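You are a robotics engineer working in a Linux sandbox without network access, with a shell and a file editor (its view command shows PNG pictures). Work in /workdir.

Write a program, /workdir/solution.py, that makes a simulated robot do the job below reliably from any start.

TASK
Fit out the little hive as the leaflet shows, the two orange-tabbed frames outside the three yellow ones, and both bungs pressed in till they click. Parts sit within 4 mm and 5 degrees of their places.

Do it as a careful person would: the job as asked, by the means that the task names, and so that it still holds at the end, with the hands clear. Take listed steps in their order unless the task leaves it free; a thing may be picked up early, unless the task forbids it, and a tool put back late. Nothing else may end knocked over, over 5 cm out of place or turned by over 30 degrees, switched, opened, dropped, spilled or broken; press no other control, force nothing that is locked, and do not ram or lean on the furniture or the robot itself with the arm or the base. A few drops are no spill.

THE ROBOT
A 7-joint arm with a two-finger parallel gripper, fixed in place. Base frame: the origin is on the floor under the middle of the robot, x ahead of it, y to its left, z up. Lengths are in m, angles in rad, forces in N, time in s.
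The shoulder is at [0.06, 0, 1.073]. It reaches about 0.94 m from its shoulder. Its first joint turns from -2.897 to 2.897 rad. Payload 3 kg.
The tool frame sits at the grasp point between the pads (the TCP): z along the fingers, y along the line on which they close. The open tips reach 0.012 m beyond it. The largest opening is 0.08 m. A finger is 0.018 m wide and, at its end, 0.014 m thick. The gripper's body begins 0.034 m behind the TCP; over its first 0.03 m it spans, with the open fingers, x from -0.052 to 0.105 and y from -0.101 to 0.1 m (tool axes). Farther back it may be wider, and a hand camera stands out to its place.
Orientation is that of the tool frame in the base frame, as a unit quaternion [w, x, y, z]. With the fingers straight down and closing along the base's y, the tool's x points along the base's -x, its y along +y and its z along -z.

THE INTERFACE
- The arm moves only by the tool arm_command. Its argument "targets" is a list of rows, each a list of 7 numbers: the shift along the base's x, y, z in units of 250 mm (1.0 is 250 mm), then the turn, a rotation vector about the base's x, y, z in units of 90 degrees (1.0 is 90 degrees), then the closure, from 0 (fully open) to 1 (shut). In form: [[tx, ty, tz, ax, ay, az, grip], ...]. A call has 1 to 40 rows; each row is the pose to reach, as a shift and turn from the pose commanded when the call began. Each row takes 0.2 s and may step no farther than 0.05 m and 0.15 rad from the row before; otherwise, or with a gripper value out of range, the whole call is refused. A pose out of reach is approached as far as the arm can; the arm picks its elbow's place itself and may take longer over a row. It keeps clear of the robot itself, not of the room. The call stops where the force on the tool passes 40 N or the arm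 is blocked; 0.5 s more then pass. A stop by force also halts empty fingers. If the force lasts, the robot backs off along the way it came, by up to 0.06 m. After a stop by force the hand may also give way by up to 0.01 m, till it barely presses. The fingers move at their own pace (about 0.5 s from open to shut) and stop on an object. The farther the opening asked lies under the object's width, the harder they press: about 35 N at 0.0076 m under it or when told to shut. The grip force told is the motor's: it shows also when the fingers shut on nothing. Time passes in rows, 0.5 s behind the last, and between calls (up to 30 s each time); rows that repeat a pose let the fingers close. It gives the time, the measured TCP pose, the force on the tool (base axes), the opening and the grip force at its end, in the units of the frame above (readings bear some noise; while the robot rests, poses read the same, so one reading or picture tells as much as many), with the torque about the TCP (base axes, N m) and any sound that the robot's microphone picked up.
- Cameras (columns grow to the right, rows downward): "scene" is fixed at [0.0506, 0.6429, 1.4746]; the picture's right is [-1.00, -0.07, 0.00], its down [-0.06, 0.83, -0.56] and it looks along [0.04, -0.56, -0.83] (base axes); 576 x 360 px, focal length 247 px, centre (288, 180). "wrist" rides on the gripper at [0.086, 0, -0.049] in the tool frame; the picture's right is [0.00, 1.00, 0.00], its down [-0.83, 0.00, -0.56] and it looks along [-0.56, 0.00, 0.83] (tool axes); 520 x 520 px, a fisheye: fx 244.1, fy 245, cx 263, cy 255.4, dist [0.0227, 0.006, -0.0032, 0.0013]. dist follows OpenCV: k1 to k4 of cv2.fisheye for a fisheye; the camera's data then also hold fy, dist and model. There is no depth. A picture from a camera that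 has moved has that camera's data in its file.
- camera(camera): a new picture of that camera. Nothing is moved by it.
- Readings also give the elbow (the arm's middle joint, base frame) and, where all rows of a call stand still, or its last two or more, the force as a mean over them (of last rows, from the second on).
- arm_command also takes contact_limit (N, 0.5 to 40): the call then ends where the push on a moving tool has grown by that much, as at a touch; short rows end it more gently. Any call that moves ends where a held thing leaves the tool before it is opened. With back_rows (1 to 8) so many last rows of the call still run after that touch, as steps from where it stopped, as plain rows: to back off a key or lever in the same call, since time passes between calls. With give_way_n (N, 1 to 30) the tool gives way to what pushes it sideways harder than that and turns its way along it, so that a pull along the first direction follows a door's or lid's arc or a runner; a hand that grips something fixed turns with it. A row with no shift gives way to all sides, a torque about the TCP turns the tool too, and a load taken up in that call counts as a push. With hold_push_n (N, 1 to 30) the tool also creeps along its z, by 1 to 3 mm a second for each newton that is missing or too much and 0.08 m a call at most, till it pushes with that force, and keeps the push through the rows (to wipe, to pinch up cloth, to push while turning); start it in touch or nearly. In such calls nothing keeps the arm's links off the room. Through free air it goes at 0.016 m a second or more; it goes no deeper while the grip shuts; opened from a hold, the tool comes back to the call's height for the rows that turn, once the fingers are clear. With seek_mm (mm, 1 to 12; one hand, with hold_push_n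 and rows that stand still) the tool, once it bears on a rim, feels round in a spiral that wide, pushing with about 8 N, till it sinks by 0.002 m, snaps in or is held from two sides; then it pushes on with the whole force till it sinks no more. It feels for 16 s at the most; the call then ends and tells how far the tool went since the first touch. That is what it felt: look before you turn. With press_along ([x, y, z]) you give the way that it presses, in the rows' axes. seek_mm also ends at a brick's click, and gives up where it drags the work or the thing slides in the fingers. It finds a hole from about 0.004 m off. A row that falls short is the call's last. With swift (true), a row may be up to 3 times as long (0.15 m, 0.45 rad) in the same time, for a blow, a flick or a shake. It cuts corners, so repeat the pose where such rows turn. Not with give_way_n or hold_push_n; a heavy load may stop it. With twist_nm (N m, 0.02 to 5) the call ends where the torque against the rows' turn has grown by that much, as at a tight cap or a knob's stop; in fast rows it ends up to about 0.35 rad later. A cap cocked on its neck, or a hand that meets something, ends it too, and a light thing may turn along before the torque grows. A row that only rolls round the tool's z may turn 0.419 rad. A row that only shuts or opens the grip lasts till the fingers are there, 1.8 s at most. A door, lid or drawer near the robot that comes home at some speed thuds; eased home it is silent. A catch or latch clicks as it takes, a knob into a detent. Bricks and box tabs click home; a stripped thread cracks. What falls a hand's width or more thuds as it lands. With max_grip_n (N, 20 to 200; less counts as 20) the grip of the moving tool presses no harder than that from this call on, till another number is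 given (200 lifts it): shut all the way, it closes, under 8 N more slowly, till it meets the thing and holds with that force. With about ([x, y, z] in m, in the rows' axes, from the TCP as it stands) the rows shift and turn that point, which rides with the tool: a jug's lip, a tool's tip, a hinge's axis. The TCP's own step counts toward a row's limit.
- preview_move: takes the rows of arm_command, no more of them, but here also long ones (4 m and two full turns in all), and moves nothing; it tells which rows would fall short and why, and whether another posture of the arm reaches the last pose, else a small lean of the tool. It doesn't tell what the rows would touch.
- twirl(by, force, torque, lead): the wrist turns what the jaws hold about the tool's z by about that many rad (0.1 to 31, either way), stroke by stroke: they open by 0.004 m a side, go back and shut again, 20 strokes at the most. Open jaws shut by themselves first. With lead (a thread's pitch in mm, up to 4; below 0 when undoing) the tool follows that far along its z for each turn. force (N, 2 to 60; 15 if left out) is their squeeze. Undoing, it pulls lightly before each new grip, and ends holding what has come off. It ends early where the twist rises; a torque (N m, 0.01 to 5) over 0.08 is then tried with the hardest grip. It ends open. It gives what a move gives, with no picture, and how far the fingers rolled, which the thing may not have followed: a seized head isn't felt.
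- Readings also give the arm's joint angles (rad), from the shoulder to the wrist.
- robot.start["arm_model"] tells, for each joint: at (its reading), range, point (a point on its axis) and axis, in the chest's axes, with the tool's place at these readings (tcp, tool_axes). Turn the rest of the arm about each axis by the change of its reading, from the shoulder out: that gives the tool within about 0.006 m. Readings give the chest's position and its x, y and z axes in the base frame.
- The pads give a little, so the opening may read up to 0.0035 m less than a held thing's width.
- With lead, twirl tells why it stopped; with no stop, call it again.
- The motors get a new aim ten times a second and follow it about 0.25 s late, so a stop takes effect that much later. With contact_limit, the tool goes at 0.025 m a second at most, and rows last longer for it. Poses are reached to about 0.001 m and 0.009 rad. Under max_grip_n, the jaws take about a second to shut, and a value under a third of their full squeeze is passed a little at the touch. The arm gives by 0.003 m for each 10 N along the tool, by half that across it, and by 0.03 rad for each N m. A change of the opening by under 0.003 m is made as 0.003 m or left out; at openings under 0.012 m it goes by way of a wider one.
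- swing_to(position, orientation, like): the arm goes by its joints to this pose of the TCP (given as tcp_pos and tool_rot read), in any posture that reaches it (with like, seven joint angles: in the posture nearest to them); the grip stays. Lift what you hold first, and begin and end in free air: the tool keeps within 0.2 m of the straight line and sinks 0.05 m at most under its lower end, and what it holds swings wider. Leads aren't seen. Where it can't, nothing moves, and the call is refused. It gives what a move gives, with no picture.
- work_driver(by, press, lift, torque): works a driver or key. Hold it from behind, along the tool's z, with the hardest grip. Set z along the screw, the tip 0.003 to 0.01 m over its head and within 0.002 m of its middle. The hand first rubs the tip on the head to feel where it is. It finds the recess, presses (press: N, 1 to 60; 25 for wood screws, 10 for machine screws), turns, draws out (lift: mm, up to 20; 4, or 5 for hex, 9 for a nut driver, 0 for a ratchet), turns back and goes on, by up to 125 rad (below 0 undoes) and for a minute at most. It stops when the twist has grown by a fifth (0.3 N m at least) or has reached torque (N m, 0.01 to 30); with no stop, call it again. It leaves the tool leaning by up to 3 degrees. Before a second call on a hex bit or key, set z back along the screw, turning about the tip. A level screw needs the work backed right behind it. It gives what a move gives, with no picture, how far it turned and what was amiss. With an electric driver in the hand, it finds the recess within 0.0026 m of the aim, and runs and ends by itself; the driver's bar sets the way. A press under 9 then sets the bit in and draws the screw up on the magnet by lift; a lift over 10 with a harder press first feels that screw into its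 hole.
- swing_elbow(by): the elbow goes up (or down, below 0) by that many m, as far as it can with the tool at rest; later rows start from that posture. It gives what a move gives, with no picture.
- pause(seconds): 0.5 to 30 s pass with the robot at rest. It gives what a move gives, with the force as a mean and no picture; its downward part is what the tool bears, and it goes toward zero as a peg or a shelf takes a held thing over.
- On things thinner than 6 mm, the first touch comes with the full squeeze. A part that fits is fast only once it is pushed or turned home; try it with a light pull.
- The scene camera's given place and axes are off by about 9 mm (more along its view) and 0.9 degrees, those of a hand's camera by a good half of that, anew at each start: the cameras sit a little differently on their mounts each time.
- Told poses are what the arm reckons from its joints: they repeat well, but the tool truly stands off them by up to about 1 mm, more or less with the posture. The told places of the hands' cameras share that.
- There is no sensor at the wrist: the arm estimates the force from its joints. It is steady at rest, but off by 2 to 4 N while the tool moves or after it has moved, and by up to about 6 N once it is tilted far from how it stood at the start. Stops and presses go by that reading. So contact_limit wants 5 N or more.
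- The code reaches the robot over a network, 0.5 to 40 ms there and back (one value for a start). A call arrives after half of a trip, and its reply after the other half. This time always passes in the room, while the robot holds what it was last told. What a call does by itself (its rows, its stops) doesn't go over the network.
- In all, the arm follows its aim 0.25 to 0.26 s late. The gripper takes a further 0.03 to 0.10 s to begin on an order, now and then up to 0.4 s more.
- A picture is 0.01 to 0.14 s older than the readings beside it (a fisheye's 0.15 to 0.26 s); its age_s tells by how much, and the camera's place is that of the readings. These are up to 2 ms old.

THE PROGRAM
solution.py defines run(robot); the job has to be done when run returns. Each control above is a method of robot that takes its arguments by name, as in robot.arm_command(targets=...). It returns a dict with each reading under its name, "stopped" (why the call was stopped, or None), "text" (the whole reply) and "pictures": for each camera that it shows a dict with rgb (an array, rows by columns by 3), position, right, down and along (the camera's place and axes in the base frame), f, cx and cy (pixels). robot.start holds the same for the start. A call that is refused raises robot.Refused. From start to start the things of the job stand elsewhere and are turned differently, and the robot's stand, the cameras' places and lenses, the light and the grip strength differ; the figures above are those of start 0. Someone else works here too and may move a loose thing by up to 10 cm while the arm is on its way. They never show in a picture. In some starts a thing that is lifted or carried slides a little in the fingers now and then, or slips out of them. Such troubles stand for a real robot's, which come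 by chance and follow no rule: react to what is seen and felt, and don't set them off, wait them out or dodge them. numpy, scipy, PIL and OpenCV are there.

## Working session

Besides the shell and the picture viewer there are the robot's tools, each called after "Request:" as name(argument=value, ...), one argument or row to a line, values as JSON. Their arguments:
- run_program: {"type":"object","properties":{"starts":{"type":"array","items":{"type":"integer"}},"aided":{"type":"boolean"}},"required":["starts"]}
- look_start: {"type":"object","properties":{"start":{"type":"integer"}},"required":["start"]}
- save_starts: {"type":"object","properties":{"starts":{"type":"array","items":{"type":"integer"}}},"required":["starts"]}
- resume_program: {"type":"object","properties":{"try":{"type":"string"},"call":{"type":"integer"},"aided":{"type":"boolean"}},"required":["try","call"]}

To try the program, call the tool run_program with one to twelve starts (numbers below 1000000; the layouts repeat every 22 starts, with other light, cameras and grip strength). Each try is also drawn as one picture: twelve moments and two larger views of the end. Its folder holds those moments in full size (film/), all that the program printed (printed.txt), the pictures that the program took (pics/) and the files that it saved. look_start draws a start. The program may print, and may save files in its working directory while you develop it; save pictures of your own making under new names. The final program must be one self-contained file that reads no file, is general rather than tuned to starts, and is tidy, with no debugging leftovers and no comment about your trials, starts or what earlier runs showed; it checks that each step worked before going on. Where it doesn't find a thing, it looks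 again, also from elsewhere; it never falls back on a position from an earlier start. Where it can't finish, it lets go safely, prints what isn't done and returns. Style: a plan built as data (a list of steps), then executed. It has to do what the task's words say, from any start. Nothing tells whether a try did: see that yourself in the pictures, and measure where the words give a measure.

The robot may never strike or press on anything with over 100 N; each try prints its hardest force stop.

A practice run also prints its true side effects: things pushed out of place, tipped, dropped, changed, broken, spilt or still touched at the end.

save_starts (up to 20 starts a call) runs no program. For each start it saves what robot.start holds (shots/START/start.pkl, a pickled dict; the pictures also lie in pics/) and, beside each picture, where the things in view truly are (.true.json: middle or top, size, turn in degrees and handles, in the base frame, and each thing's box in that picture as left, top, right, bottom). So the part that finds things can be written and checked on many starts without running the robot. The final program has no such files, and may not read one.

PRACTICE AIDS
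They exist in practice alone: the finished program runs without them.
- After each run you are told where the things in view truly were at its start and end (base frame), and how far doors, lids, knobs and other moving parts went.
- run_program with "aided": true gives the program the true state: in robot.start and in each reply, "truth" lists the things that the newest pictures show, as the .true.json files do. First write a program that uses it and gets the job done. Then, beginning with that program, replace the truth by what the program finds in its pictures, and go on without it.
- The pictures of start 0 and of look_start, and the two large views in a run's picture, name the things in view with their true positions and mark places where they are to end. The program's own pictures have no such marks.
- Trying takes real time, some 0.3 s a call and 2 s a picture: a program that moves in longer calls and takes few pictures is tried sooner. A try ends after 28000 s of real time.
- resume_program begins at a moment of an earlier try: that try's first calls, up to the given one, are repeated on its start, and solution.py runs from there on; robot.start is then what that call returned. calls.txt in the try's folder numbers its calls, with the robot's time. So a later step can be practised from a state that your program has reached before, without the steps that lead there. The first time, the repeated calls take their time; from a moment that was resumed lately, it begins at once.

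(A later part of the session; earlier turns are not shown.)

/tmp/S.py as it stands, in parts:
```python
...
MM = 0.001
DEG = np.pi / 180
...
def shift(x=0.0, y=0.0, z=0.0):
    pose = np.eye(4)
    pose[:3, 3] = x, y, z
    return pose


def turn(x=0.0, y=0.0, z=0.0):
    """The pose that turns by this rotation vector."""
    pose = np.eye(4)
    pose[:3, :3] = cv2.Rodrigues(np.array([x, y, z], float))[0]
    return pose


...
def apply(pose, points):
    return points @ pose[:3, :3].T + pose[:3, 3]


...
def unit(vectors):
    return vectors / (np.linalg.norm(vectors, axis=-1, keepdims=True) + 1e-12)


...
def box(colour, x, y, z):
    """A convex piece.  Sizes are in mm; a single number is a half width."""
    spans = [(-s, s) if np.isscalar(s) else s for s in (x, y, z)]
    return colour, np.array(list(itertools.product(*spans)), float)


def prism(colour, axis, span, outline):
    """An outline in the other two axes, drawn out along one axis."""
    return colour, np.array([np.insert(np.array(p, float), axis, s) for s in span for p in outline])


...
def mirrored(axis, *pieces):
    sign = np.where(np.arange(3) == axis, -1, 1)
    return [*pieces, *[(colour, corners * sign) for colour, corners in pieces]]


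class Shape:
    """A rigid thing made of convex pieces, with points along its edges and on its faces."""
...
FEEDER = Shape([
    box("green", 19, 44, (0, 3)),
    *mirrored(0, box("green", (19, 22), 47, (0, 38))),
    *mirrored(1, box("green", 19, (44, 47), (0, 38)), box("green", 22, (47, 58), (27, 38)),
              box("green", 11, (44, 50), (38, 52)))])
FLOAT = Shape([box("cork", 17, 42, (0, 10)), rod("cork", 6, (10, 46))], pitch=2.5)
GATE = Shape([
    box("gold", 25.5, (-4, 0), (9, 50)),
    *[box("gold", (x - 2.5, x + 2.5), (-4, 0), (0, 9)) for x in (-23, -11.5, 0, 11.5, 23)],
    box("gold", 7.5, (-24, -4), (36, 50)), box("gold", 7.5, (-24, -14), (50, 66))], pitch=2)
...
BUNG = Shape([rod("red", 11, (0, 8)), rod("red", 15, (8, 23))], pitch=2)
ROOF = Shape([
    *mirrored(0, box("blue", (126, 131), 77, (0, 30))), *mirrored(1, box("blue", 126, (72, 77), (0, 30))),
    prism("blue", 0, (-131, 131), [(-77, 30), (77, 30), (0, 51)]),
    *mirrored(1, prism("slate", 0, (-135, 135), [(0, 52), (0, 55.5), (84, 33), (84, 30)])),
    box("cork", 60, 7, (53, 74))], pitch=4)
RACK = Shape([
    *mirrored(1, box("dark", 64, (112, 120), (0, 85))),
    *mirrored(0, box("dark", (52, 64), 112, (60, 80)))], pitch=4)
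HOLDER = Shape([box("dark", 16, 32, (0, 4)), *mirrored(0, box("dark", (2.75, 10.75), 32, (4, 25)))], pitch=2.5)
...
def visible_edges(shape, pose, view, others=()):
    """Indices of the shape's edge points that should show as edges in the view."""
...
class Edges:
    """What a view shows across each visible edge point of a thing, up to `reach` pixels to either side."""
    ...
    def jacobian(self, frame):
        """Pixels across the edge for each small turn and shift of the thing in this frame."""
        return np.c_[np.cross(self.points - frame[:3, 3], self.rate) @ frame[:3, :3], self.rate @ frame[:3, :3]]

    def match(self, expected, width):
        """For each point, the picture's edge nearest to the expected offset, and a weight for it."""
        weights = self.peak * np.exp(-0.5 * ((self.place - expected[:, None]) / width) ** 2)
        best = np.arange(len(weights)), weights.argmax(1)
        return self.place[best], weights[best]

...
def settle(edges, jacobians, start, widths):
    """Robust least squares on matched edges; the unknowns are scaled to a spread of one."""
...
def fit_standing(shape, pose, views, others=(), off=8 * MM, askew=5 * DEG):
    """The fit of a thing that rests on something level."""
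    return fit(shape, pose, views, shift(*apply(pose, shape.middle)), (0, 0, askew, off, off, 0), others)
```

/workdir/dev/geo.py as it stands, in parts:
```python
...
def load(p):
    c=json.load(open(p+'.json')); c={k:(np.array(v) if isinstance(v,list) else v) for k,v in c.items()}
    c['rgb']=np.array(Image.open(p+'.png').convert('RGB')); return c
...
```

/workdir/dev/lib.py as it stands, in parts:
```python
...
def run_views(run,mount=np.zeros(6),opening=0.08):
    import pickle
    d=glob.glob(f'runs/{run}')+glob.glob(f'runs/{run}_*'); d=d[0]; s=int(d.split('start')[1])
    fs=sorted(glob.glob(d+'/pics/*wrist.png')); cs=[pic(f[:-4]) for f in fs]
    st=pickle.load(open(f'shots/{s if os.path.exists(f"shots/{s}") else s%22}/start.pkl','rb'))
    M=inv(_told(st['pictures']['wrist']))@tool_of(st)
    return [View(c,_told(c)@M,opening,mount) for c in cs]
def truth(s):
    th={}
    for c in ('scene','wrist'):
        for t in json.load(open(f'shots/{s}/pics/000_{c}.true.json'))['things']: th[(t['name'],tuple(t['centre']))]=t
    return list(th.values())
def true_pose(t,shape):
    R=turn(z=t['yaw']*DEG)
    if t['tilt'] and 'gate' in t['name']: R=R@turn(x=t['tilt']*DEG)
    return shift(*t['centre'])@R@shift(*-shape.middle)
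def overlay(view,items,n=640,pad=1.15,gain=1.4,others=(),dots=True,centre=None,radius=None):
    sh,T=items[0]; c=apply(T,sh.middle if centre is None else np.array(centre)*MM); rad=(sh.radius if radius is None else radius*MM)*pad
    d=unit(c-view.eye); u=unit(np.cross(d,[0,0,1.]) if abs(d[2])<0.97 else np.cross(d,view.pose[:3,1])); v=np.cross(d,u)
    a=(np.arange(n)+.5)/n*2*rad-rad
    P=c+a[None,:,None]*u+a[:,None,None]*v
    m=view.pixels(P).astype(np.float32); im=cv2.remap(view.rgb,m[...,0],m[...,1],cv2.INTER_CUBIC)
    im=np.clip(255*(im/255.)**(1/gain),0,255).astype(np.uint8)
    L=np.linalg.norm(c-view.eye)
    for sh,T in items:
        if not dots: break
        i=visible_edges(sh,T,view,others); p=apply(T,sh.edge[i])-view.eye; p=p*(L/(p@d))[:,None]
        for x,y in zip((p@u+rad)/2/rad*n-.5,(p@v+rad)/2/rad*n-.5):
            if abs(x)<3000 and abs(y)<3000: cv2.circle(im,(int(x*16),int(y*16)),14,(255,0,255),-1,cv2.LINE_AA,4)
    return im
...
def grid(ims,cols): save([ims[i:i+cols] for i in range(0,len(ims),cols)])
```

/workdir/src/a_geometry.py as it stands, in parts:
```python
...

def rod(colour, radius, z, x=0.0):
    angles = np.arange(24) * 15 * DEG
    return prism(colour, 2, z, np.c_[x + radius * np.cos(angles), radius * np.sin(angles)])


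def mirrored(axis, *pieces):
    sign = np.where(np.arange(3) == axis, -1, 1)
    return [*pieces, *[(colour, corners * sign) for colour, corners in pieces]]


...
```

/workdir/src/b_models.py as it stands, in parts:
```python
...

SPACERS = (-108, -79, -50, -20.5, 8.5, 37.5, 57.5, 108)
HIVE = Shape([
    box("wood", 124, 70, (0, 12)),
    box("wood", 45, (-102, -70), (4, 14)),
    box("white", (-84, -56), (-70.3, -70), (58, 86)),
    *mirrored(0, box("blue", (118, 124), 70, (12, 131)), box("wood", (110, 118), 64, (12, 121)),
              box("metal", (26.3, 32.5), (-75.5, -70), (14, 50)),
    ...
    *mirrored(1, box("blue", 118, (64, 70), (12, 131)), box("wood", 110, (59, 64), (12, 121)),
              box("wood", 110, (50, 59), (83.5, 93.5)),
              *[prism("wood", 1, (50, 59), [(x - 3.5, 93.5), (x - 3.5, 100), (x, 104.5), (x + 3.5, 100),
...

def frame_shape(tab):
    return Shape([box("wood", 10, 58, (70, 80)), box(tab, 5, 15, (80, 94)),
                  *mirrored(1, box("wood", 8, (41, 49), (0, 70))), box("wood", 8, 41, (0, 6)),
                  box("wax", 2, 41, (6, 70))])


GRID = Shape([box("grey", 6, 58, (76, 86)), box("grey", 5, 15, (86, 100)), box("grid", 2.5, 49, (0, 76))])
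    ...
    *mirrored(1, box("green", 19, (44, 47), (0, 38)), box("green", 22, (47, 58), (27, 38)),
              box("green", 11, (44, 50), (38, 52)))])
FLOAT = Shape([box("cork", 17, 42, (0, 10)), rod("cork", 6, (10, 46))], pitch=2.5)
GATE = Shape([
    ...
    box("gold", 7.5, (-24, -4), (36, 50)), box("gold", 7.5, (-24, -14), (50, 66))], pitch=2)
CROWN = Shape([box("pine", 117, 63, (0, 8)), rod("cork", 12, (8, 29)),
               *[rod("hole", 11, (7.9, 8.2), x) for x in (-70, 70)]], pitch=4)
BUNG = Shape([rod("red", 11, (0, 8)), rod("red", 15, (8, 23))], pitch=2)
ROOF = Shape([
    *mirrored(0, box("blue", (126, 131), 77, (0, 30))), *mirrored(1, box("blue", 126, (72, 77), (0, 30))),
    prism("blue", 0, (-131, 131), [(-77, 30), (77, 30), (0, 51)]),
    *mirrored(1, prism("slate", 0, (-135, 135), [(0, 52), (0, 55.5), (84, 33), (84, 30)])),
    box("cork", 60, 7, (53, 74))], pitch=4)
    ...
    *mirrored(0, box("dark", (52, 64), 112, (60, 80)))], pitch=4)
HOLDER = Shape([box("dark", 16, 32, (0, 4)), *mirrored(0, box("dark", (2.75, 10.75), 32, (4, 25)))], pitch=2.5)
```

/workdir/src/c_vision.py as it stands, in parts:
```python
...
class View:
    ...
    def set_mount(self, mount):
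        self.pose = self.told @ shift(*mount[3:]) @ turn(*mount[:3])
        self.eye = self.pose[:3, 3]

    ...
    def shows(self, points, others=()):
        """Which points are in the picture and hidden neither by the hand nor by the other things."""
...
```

```bash
cd /workdir; python3 - <<'E'
s=open('src/b_models.py').read()
s=s.replace('box("wood", 110, (50, 59), (83.5, 93.5))','box("wood", 110, (50, 59), (12, 93.5))').replace('box("white", (-84, -56), (-70.3, -70), (58, 86))','box("white", (-94, -66), (-70.3, -70), (50, 80))')
open('src/b_models.py','w').write(s)
s=open('dev/lib.py').read()
s=s.replace("14,(255,0,255),-1","20,(255,0,0),-1")
s+='''
def refine_model(shape,T,V,sym=(0,1),others=(),show=True,free=(2,3,4),widths=(3,2,1.5,1,1),minw=6):
    """solve for a shift of each axis-aligned plane (mm)"""
    E=[Edges(shape,T,v,others,6) for v in V]; E=[e for e in E if len(e.index)>3]
    keys={}
    def key(p,n):
        a=int(np.abs(n).argmax())
        if abs(n[a])<0.999:
            if shape.smooth.any() and abs(n[2])<0.01: return ('r',round(float(np.hypot(p[0] if abs(p[0])<.04 else abs(p[0])-.07,p[1]))*1000),1),1
            return ('s',round(float(p@n)*1000,1),round(abs(n[2]),1)),1
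        c=round(p[a]*1000,2); s=int(np.sign(n[a]))
        if a in sym and c<0: return ('xyz'[a],-c,-s),1
        return ('xyz'[a],c,s),1
    rows=[]
    for e in E:
        r=[]
        for k,i in enumerate(e.index):
            p=shape.edge[i];n1,n2=shape.one[i],shape.two[i];g=e.rate[k]@T[:3,:3]
            if shape.smooth[i]: r.append([(keys.setdefault(key(p,unit(n1+n2)+[0.01,0.05,0])[0],len(keys)),g@unit(n1+n2))]);continue
            A=np.linalg.pinv(np.array([n1,n2]))
            r.append([(keys.setdefault(key(p,n)[0],len(keys)),g@A[:,j]) for j,n in enumerate((n1,n2))])
        rows.append(r)
    Js=[]
    for e,r in zip(E,rows):
        J=np.zeros((len(r),len(keys)))
        for k,x in enumerate(r):
            for j,g in x: J[k,j]+=g*0.0015
        Js.append(np.c_[J,(e.jacobian(T)*[.02,.02,.02,.002,.002,.002])[:,list(free)]])
    a=settle(E,Js,np.zeros(Js[0].shape[1]),widths)
    W=sum((J**2).T@e.match(J@a,1)[1] for e,J in zip(E,Js))
    if show:
        print(' | '.join(f"{k[0]}{k[1]:g}{'+' if k[2]>0 else '-'} -> {k[1]+(k[2] if k[0] in 'xyz' else 1)*a[j]*1.5:.1f} ({W[j]:.0f})" for k,j in sorted(keys.items()) if W[j]>minw))
        print('pose',np.round(a[len(keys):]*np.array([1.146,1.146,1.146,2,2,2])[list(free)],2))
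    return a
'''
open('dev/lib.py','w').write(s)
E
cat > /tmp/a.py <<'E'
import sys;sys.path.insert(0,'/workdir/dev')
from lib import *
x=np.load('dev/cal006.npy')
V=run_views('006',np.r_[-x[:3],x[3:]])
t=[t for t in truth(4) if 'box' in t['name']][0];T=true_pose(t,HIVE)
T2,q=fit_standing(HIVE,T,V[1:14]);print(q)
refine_model(HIVE,T2,V[1:16]+V[25:32],sym=(1,),minw=25)
E
python3 /tmp/a.py
```

```text
0.6235947278851124
s-21.1+ -> -21.2 (94) | s1.8+ -> 2.7 (48) | s18.8+ -> 19.1 (77) | s24.7+ -> 23.9 (59) | s34.6+ -> 35.4 (90) | s48+ -> 48.1 (65) | s57.4+ -> 58.8 (129) | s70.9+ -> 71.0 (88) | s80.3+ -> 81.8 (166) | s93.8+ -> 93.8 (114) | s103.6+ -> 104.4 (169) | s109.5+ -> 110.0 (142) | s126.5+ -> 127.6 (189) | s149.4+ -> 149.8 (213) | x-124- -> -123.9 (539) | x-118- -> -117.7 (457) | x-118+ -> -117.6 (459) | x-110- -> -110.5 (142) | x-110+ -> -111.1 (575) | x-104.5+ -> -104.0 (167) | x-94- -> -92.9 (34) | x-82.5- -> -81.9 (29) | x-75.5+ -> -74.8 (203) | x-66+ -> -67.0 (112) | x-53.5- -> -52.9 (52) | x-46.5+ -> -45.6 (360) | x-45- -> -44.4 (77) | x-32.5- -> -33.2 (99) | x-26.3+ -> -26.6 (27) | x-24- -> -24.2 (125) | x-19.5+ -> -20.0 (192) | x-17+ -> -16.6 (405) | x5- -> 4.6 (290) | x12+ -> 12.1 (274) | x19.5- -> 19.8 (180) | x26.3- -> 26.6 (46) | x32.5+ -> 33.0 (131) | x34- -> 33.5 (266) | x41+ -> 41.1 (209) | x45+ -> 44.6 (158) | x54- -> 54.5 (231) | x61+ -> 60.6 (191) | x104.5- -> 105.5 (217) | x110- -> 110.0 (806) | x110+ -> 110.0 (216) | x118- -> 118.3 (1144) | x118+ -> 118.0 (354) | x124+ -> 123.3 (1871) | y50- -> 50.3 (4594) | y59- -> 59.2 (3189) | y59+ -> 59.1 (2426) | y64- -> 63.9 (3818) | y64+ -> 63.7 (2806) | y70- -> 70.3 (150) | y70+ -> 69.6 (5482) | y70.3+ -> 71.0 (98) | y75.5- -> 76.7 (51) | y75.5+ -> 75.0 (25) | y79+ -> 77.5 (108) | y102+ -> 101.5 (320) | z0-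 -> 2.5 (288) | z4- -> 2.5 (62) | z12- -> 14.1 (411) | z12+ -> 14.0 (282) | z14- -> 14.1 (36) | z14+ -> 13.2 (233) | z46+ -> 46.7 (90) | z50+ -> 50.1 (44) | z80+ -> 80.5 (44) | z93.5- -> 95.9 (98) | z93.5+ -> 93.9 (504) | z121+ -> 122.4 (2489) | z131+ -> 131.3 (4692)
pose [ 0.01  0.06 -0.15]
```

```bash
cd /workdir; python3 - <<'E'
s=open('src/b_models.py').read()
a=s.index("SPACERS =");b=s.index("def frame_shape")
s=s[:a]+'''SPACERS = ((-110, -104), (-82, -75), (-53, -46), (-24, -17), (5, 12), (34, 41), (55, 60), (106, 110))
HIVE = Shape([
    box("wood", 124, 70, (0, 14)),
    box("wood", 45, (-102, -70), (2, 14)),
    box("white", (-93, -67), (-70.5, -70), (52, 80)),
    *mirrored(0, box("blue", (118, 124), 70, (14, 131)), box("wood", (110, 118), 64, (14, 122)),
              box("metal", (26.5, 33), (-75.5, -70), (14, 50)),
              box("metal", (20, 33), (-78.5, -75.5), (14, 46))),
    *mirrored(1, box("blue", 118, (64, 70), (14, 131)), box("wood", 110, (59, 64), (14, 122)),
              box("wood", 110, (50, 59), (14, 94)),
              *[prism("wood", 1, (50, 59), [(a, 94), (a, 101), ((a + b) / 2, 105.5), (b, 101), (b, 94)])
                for a, b in SPACERS])], pitch=4)


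'''+s[b:]
open('src/b_models.py','w').write(s)
s=open('src/c_vision.py').read()
s+='''def mount_from_features(views):
    """How the camera sits on the hand, from spots that show in more than one view."""
    sift, matcher = cv2.SIFT_create(1200, contrastThreshold=0.012), cv2.BFMatcher()
    spots = []
    for view in views:
        keys, codes = sift.detectAndCompute(cv2.cvtColor(view.rgb, cv2.COLOR_RGB2GRAY), None)
        rays = view.rays(np.array([key.pt for key in keys]) - 0.25)
        clear = view.shows(view.eye + 0.3 * rays)
        spots.append((rays[clear] @ view.pose[:3, :3], codes[clear]))
    pairs = []
    for i, j in itertools.combinations(range(len(views)), 2):
        if 0.03 < np.linalg.norm(views[i].eye - views[j].eye) < 0.4:
            pairs += [(i, j, *spots[i][0][a.queryIdx], *spots[j][0][a.trainIdx])
                      for a, b in matcher.knnMatch(spots[i][1], spots[j][1], k=2) if a.distance < 0.7 * b.distance]
    pairs = np.array(pairs).reshape(-1, 8)
    told = np.array([view.told for view in views])

    def misfit(mount, some):
        poses = told @ shift(*mount[3:]) @ turn(*mount[:3])
        one, two = poses[some[:, 0].astype(int)], poses[some[:, 1].astype(int)]
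        a = np.einsum("nij,nj->ni", one[:, :3, :3], some[:, 2:5])
        b = np.einsum("nij,nj->ni", two[:, :3, :3], some[:, 5:8])
        base = unit(one[:, :3, 3] - two[:, :3, 3])
        across = np.cross(base, a), np.cross(base, b)
        return 245 * (across[0] * b).sum(1) / np.sqrt((across[0] ** 2 + across[1] ** 2).sum(1))

    mount = np.zeros(6)
    for width in (5, 2, 1, 0.5):
        good = pairs[np.abs(misfit(mount, pairs)) < 4 * width]
        mount = least_squares(lambda m: np.r_[misfit(m, good), m / 0.02], mount,
                              loss="cauchy", f_scale=width, x_scale=0.01).x
    return mount


def mount_from_edges(views, mount, standing):
    """Refine the mount together with the table's height and the poses of things that stand on it.

    `standing` is a list of (shape, pose).  Returns the mount and the new poses.
    """
    poses = [pose for _, pose in standing]
    mount_spread = np.array([0.005] * 3 + [2 * MM] * 3)
    spread = np.array([0, 0, 0.02, 2 * MM, 2 * MM, 2 * MM])
    for widths in ((2.5, 2, 1.5), (1.2, 1, 0.8, 0.8)):
        edges, jacobians = [], []
        for k, (shape, _) in enumerate(standing):
            others = [(standing[n][0], poses[n]) for n in range(len(poses)) if n != k]
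            for view in views:
                seen = Edges(shape, poses[k], view, others, 5)
                own = seen.jacobian(shift(*poses[k][:3, 3])) * spread
                jacobian = np.zeros((len(own), 7 + 3 * len(poses)))
                jacobian[:, :6] = -seen.jacobian(view.pose) * mount_spread
                jacobian[:, [7 + 3 * k, 8 + 3 * k, 9 + 3 * k, 6]] = own[:, 2:]
                edges.append(seen)
                jacobians.append(jacobian)
        step = settle(edges, jacobians, np.zeros(7 + 3 * len(poses)), widths)
        mount = mount + step[:6] * mount_spread
        for view in views:
            view.set_mount(mount)
        for k, pose in enumerate(poses):
            yaw, x, y, z = step[[7 + 3 * k, 8 + 3 * k, 9 + 3 * k, 6]] * spread[2:]
            poses[k] = shift(*(pose[:3, 3] + (x, y, z))) @ turn(z=yaw) @ shift(*-pose[:3, 3]) @ pose
    return mount, poses


'''
open('src/c_vision.py','w').write(s)
E
cat > dev/t_cal.py <<'E'
import sys;sys.path.insert(0,'/workdir/dev')
from lib import *
import pickle
out={}
for run,s in [('006_start4',4)]+[(f'009_start{s}',s) for s in (0,1,2,3,5,6,7,8,9,10,11)]:
    V=run_views(run); W=V[:14] if s==4 else V[:8]; t0=time.time()
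    m=mount_from_features(W);t1=time.time()
    for v in V: v.set_mount(m)
    tr=truth(s); g=lambda n:[t for t in tr if n in t['name']][0]
    T=true_pose(g('box'),HIVE);C=true_pose(g('crown'),CROWN);T[2,3]=C[2,3]=0.74
    T2,q=fit_standing(HIVE,T,W); C2,q2=fit_standing(CROWN,C,W,[(HIVE,T2)])
    m2,(T3,C3)=mount_from_edges(W,m,[(HIVE,T2),(CROWN,C2)])
    f=lambda m:np.r_[m[:3]/DEG,m[3:]*1000].round(2)
    print(s,f(m),f(m2-m),'hive',((T3-T)[:3,3]*1000).round(1),'crown',((C3-C)[:3,3]*1000).round(1),round(q,2),round(q2,2),round(t1-t0,1),round(time.time()-t1,1))
    out[run]=m2,T3
pickle.dump(out,open('dev/mounts.pkl','wb'))
E
python3 dev/t_cal.py
```

```text
4 [ 0.16  0.14 -0.03 -0.39 -2.46 11.77] [ 0.01 -0.02 -0.06  0.13  0.08 -0.52] hive [ 0.5  0.8 -0.6] crown [ 0.5  1.1 -0.6] 0.62 0.78 1.2 1.5
0 [-0.31 -0.15  0.15 -1.23 -2.05  5.64] [-0.01 -0.07  0.01  0.38  0.74 -2.02] hive [-0.8 -0.7 -0.4] crown [-0.5 -0.3 -0.4] 0.58 0.78 0.5 0.8
1 [-0.41  0.32 -0.12  2.09  2.65 -3.78] [-0.    0.07  0.04 -0.41 -0.07 -0.65] hive [ 0.1 -1.9  0.6] crown [-0.6 -2.   0.6] 0.69 0.8 0.5 0.8
2 [-0.29  0.46 -0.36  1.86  0.2   3.74] [ 0.12 -0.07  0.07 -0.14  1.29 -0.77] hive [ 0.6 -0.4  0.3] crown [-0.1  0.3  0.3] 0.66 0.81 0.5 0.7
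3 [-0.45 -0.2  -0.03 -3.75  3.27 -1.71] [ 0.   -0.05  0.05 -0.02  0.13 -0.17] hive [ 0.6  0.3 -0.1] crown [-0.1  0.2 -0.1] 0.69 0.83 0.5 0.7
5 [-0.15  0.24  0.11  3.9  -6.35  6.66] [ 0.04  0.02 -0.04 -0.14  0.41 -0.77] hive [ 1.2 -0.5  0.1] crown [0.3 0.1 0.1] 0.63 0.82 0.5 0.8
6 [ 0.27 -0.34 -0.37  2.55  2.2  -1.67] [-0.05 -0.03 -0.02  0.31 -0.18 -0.74] hive [-0.5 -0.4  0.1] crown [-1.2 -1.   0.1] 0.61 0.78 0.5 0.7
7 [ 0.07  0.17 -0.04 -1.38 -1.58 -2.28] [ 0.08 -0.1  -0.03  0.5   0.95 -1.35] hive [ 1.   0.2 -0.3] crown [ 0.3  0.8 -0.3] 0.64 0.82 0.5 0.7
8 [-0.05  0.86 -0.27  0.    2.4   1.19] [ 0.06 -0.11 -0.04  0.85  0.64 -0.17] hive [-0.1 -0.1 -0.3] crown [-1.3  0.3 -0.3] 0.63 0.81 0.5 0.7
9 [-0.12 -0.1   0.51 -2.14 -2.34 11.53] [ 0.05 -0.08  0.04  0.54  0.72 -1.46] hive [ 0.2 -0.3  0.2] crown [-0.2 -0.   0.2] 0.56 0.79 0.5 0.7
10 [ 0.11  0.43  0.01  2.96 -3.73 -2.26] [ 0.03 -0.02 -0.01  0.19  0.24 -0.67] hive [ 0.6 -0.9 -0.1] crown [ 0.8 -1.1 -0.1] 0.65 0.81 0.5 0.7
11 [-0.35  0.01  0.62  0.65  2.97  0.44] [-0.02 -0.05  0.02  0.39 -0.51 -0.46] hive [ 0.9  1.3 -0.3] crown [-0.8  0.  -0.3] 0.62 0.8 0.5 0.6
```

```bash
cd /workdir; cat > dev/t_mod.py <<'E'
import sys;sys.path.insert(0,'/workdir/dev')
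from lib import *
import pickle
M=pickle.load(open('dev/mounts.pkl','rb'));m,H=M['006_start4'];V=run_views('006',m);z0=H[2,3]
tr=truth(4); g=lambda n:[t for t in tr if n in t['name']]
def near(shape,T,k=6,oth=()):
    c=apply(T,shape.middle); n=[len(visible_edges(shape,T,v,oth))/np.linalg.norm(v.eye-c)**1.5 for v in V]
    return [V[i] for i in np.argsort(n)[::-1][:k]]
P={}
oth=[(HIVE,H)]
for nm,sh in (('feeder',FEEDER),('float',FLOAT),('gate',GATE),('crown',CROWN),('bung',BUNG),('roof',ROOF)):
    T=true_pose(g(nm)[0],sh); T[2,3]+=z0-(apply(T,sh.corners)[:,2].min())
    W=near(sh,T,8,oth);T,q=fit_standing(sh,T,W,oth,3*MM,2*DEG);P[nm]=sh,T,W,q
T=shift(0.705,-0.105,z0);W=near(RACK,T,8,oth);P['rack']=RACK,T,W,0
T=shift(0.495,0.095,z0);W=near(HOLDER,T,8,oth);T,q=fit_standing(HOLDER,T,W,oth);P['holder']=HOLDER,T,W,q
if __name__=='__main__':
    for nm,(sh,T,W,q) in P.items():
        if nm in sys.argv[1:] or len(sys.argv)==1:
            print(nm,round(q,2),np.round(T[:3,3]*1000,1));refine_model(sh,T,W,sym=(0,) if nm=='gate' else (0,1),others=oth,minw=40)
    nm=sys.argv[1:] or ['feeder','float','gate','bung','roof','holder']
    grid([overlay(P[n][2][i],[P[n][:2]],n=500,pad=1.0,others=oth) for n in nm for i in (0,1)],4)
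E
python3 dev/t_mod.py
```

```text
feeder 0.58 [553.9 -52.  739.4]
x11+ -> 11.8 (542) | x19- -> 19.2 (1181) | x19+ -> 19.2 (296) | x22+ -> 21.9 (2027) | y44- -> 44.4 (553) | y44+ -> 44.6 (91) | y47+ -> 46.7 (256) | y50+ -> 50.2 (433) | y58+ -> 57.3 (628) | z0- -> 0.2 (124) | z27- -> 26.4 (151) | z38- -> 37.7 (72) | z38+ -> 37.0 (1067) | z52+ -> 52.0 (316)
pose [ 0.06  0.19 -0.05]
float 0.56 [ 550.1 -152.5  739.4]
r6+ -> 5.8 (952) | x6+ -> 5.6 (85) | x17+ -> 16.8 (2048) | y5.8+ -> 5.7 (169) | y42+ -> 41.4 (894) | z0- -> 1.3 (202) | z10- -> 12.0 (77) | z10+ -> 11.3 (680) | z46+ -> 44.9 (169)
pose [-0.09  0.11  0.  ]
gate 0.63 [496.2 308.1 763.4]
x2.5+ -> 2.4 (594) | x7.5+ -> 7.8 (497) | x9- -> 9.1 (608) | x14+ -> 13.9 (495) | x20.5- -> 20.5 (502) | x25.5+ -> 25.4 (2612) | y-24- -> -23.5 (167) | y-14+ -> -14.8 (425) | y-4- -> -3.5 (877) | y0+ -> -0.1 (3591) | z0- -> 0.1 (1028) | z9- -> 9.2 (681) | z9+ -> 9.1 (83) | z50- -> 50.2 (62) | z50+ -> 49.9 (948) | z66+ -> 65.5 (364)
pose [ 0.2  -0.04  0.2 ]
crown 0.76 [512.4 481.7 739.4]
r11+ -> 11.2 (1094) | r12+ -> 11.8 (412) | x12+ -> 11.7 (47) | x117+ -> 117.2 (519) | y63+ -> 63.1 (2283) | z0- -> 0.8 (596) | z7.9- -> 8.1 (186) | z8- -> 8.8 (62) | z8+ -> 8.0 (1841) | z8.2+ -> 8.1 (386) | z29+ -> 27.0 (114)
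pose [0.   0.09 0.  ]
bung 0.45 [656.6 273.6 739.4]
r11+ -> 9.7 (50) | r15+ -> 14.4 (1428) | y15+ -> 15.8 (41) | z0- -> 1.2 (42) | z8- -> 7.0 (171) | z23+ -> 23.2 (443)
pose [-0.36  0.39 -0.29]
roof 0.69 [713.5 545.2 739.4]
s-50.3+ -> -50.2 (649) | s53.6+ -> 52.8 (1237) | x60+ -> 60.2 (71) | x131+ -> 132.3 (173) | x135+ -> 135.3 (421) | y7+ -> 6.5 (202) | y77+ -> 78.1 (622) | y84+ -> 84.9 (1723) | z0- -> 0.6 (522) | z74+ -> 74.4 (542)
pose [-0.08 -0.65  0.89]
rack 0 [ 705.  -105.   739.4]
x52- -> 52.3 (457) | x64+ -> 63.4 (1391) | y112- -> 111.4 (346) | y112+ -> 111.7 (48) | y120+ -> 120.2 (420) | z0- -> 1.0 (70) | z60- -> 62.9 (545) | z80+ -> 81.8 (729) | z85+ -> 86.1 (625)
pose [ 0.09 -0.21 -0.11]
holder 0.46 [496.6  97.3 739.4]
x2.75- -> 2.9 (1388) | x10.75+ -> 11.9 (1269) | x16+ -> 16.2 (817) | y32+ -> 34.0 (476) | z0- -> 0.1 (272) | z4- -> 2.8 (170) | z4+ -> 6.0 (300) | z25+ -> 25.7 (1426)
pose [-0.84 -0.7  -1.72]
```

View /workdir/dev/m.png

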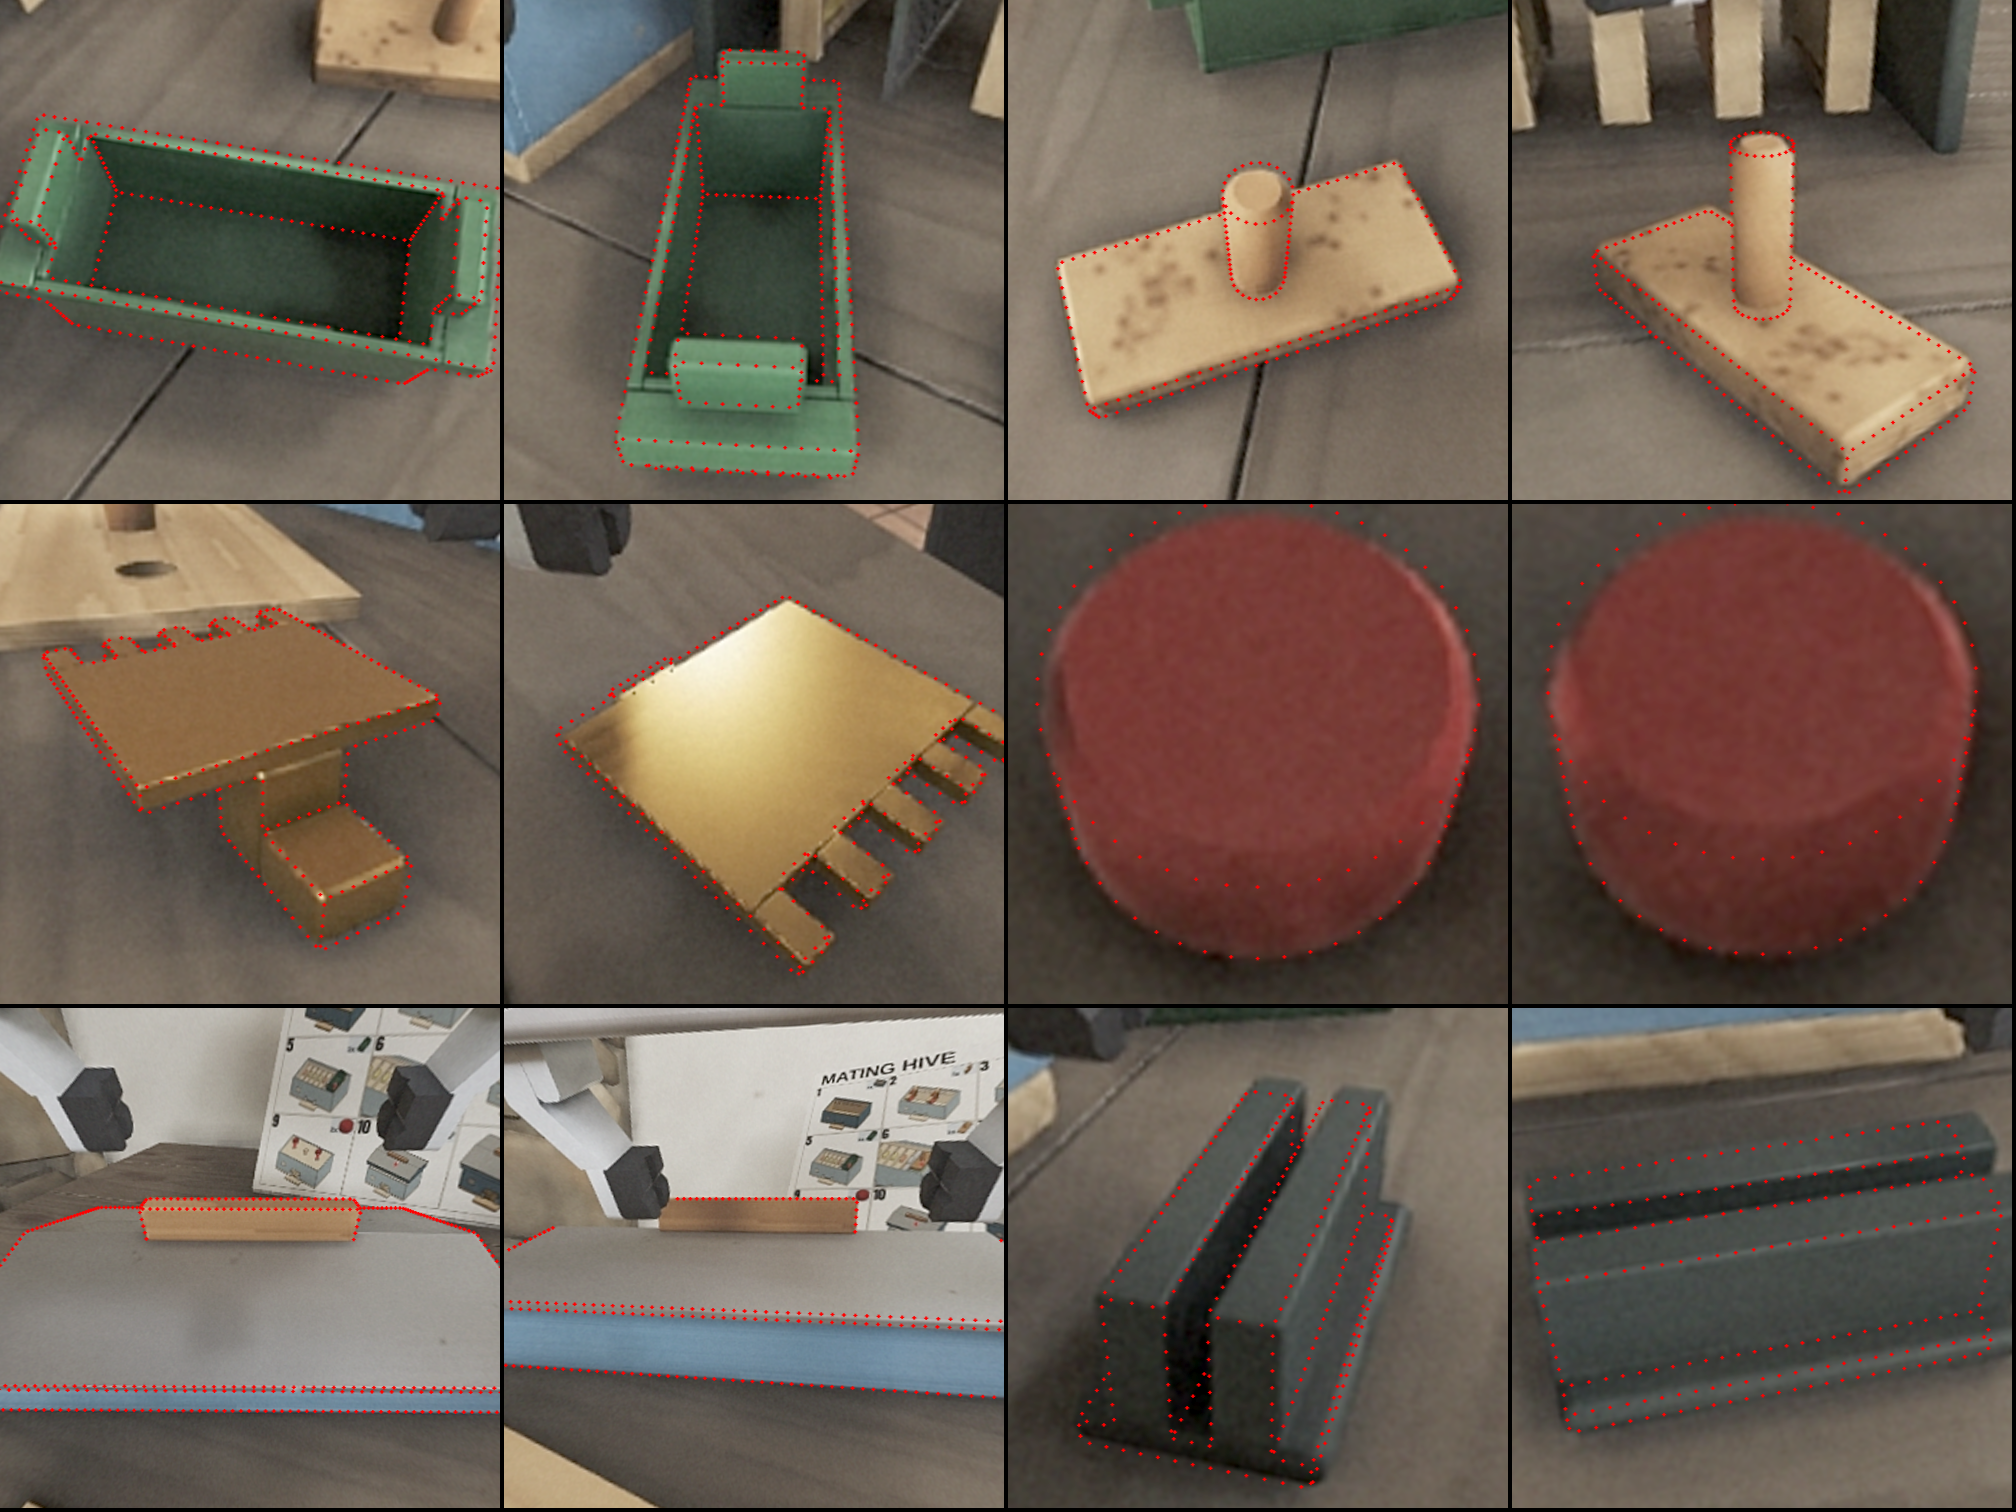

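```bash
cd /workdir; python3 - <<'E'
s=open('src/a_geometry.py').read()
a=s.index("def rod(");b=s.index("def mirrored")
s=s[:a]+'''def rod(colour, radius, z, x=0.0, bevel=0.0):
    rings = {(radius - bevel, z[0]), (radius, z[0] + bevel), (radius, z[1] - bevel), (radius - bevel, z[1])}
    return colour, np.array([(x + r * np.cos(a), r * np.sin(a), h)
                             for r, h in sorted(rings) for a in np.arange(24) * 15 * DEG])


'''+s[b:]
open('src/a_geometry.py','w').write(s)
s=open('src/b_models.py').read()
s=s.replace('box("green", 11, (44, 50), (38, 52))','box("green", 12, (44, 50), (38, 52))')
s=s.replace('box("cork", 17, 42, (0, 10)), rod("cork", 6, (10, 46))','box("cork", 17, 42, (0, 12)), rod("cork", 6, (10, 46), bevel=1.2)')
s=s.replace('rod("cork", 12, (8, 29))','rod("cork", 12, (6, 29), bevel=2)')
s=s.replace('rod("red", 11, (0, 8)), rod("red", 15, (8, 23))','rod("red", 10, (0, 7)), rod("red", 15, (7, 23), bevel=1.6)')
s=s.replace('box("dark", 16, 32, (0, 4)), *mirrored(0, box("dark", (2.75, 10.75), 32, (4, 25)))','box("dark", 16, 35, (0, 6)), *mirrored(0, box("dark", (2.75, 12), 35, (6, 26)))')
s=s.replace('(126, 131), 77,','(126, 132), 78,').replace('126, (72, 77)','126, (72, 78)').replace('(-131, 131), [(-77, 30), (77, 30)','(-132, 132), [(-78, 30), (78, 30)').replace('(84, 33), (84, 30)','(85, 32.5), (85, 29.5)').replace('(0, 52), (0, 55.5)','(0, 52), (0, 55)')
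open('src/b_models.py','w').write(s)
E
cat > /tmp/a.py <<'E'
import sys;sys.path.insert(0,'/workdir/dev')
from t_mod import *
F=frame_shape('yellow');fr=[]
for t in g('frame')+g('grid'):
    sh=GRID if 'grid' in t['name'] else F
    T=true_pose(t,sh);T[2,3]+=z0-0.74;fr.append((sh,T))
R=P['rack'];print([V.index(v) for v in R[2]])
for n in ('holder','bung','float'): sh,T,W,q=P[n];refine_model(sh,T,W,minw=40)
grid([overlay(V[i],[R[:2]]+fr,n=1000,pad=0.85,others=oth,dots=False) for i in (26,27,30,31)],2)
E
python3 /tmp/a.py
```

```text
[30, 31, 32, 26, 25, 27, 28, 29]
x2.75- -> 2.9 (1459) | x12+ -> 12.0 (1368) | x16+ -> 16.6 (858) | y35+ -> 34.5 (689) | z0- -> 0.3 (303) | z6- -> 6.7 (114) | z6+ -> 6.3 (294) | z26+ -> 25.6 (1596)
pose [-0.05  0.16 -0.1 ]
r10+ -> 9.3 (55) | r15+ -> 14.9 (1188) | s4.5+ -> 5.4 (470) | s25.6+ -> 25.7 (2142) | z0- -> 1.0 (44) | z23+ -> 23.5 (1329)
pose [-0.08 -0.11  0.1 ]
r6+ -> 6.0 (802) | s35.8+ -> 35.3 (1164) | x6+ -> 5.7 (85) | x17+ -> 16.8 (2095) | y5.8+ -> 5.7 (157) | y42+ -> 41.4 (921) | z0- -> 1.3 (201) | z12+ -> 11.3 (703) | z46+ -> 46.2 (713)
pose [ 0.01 -0.05 -0.1 ]
```

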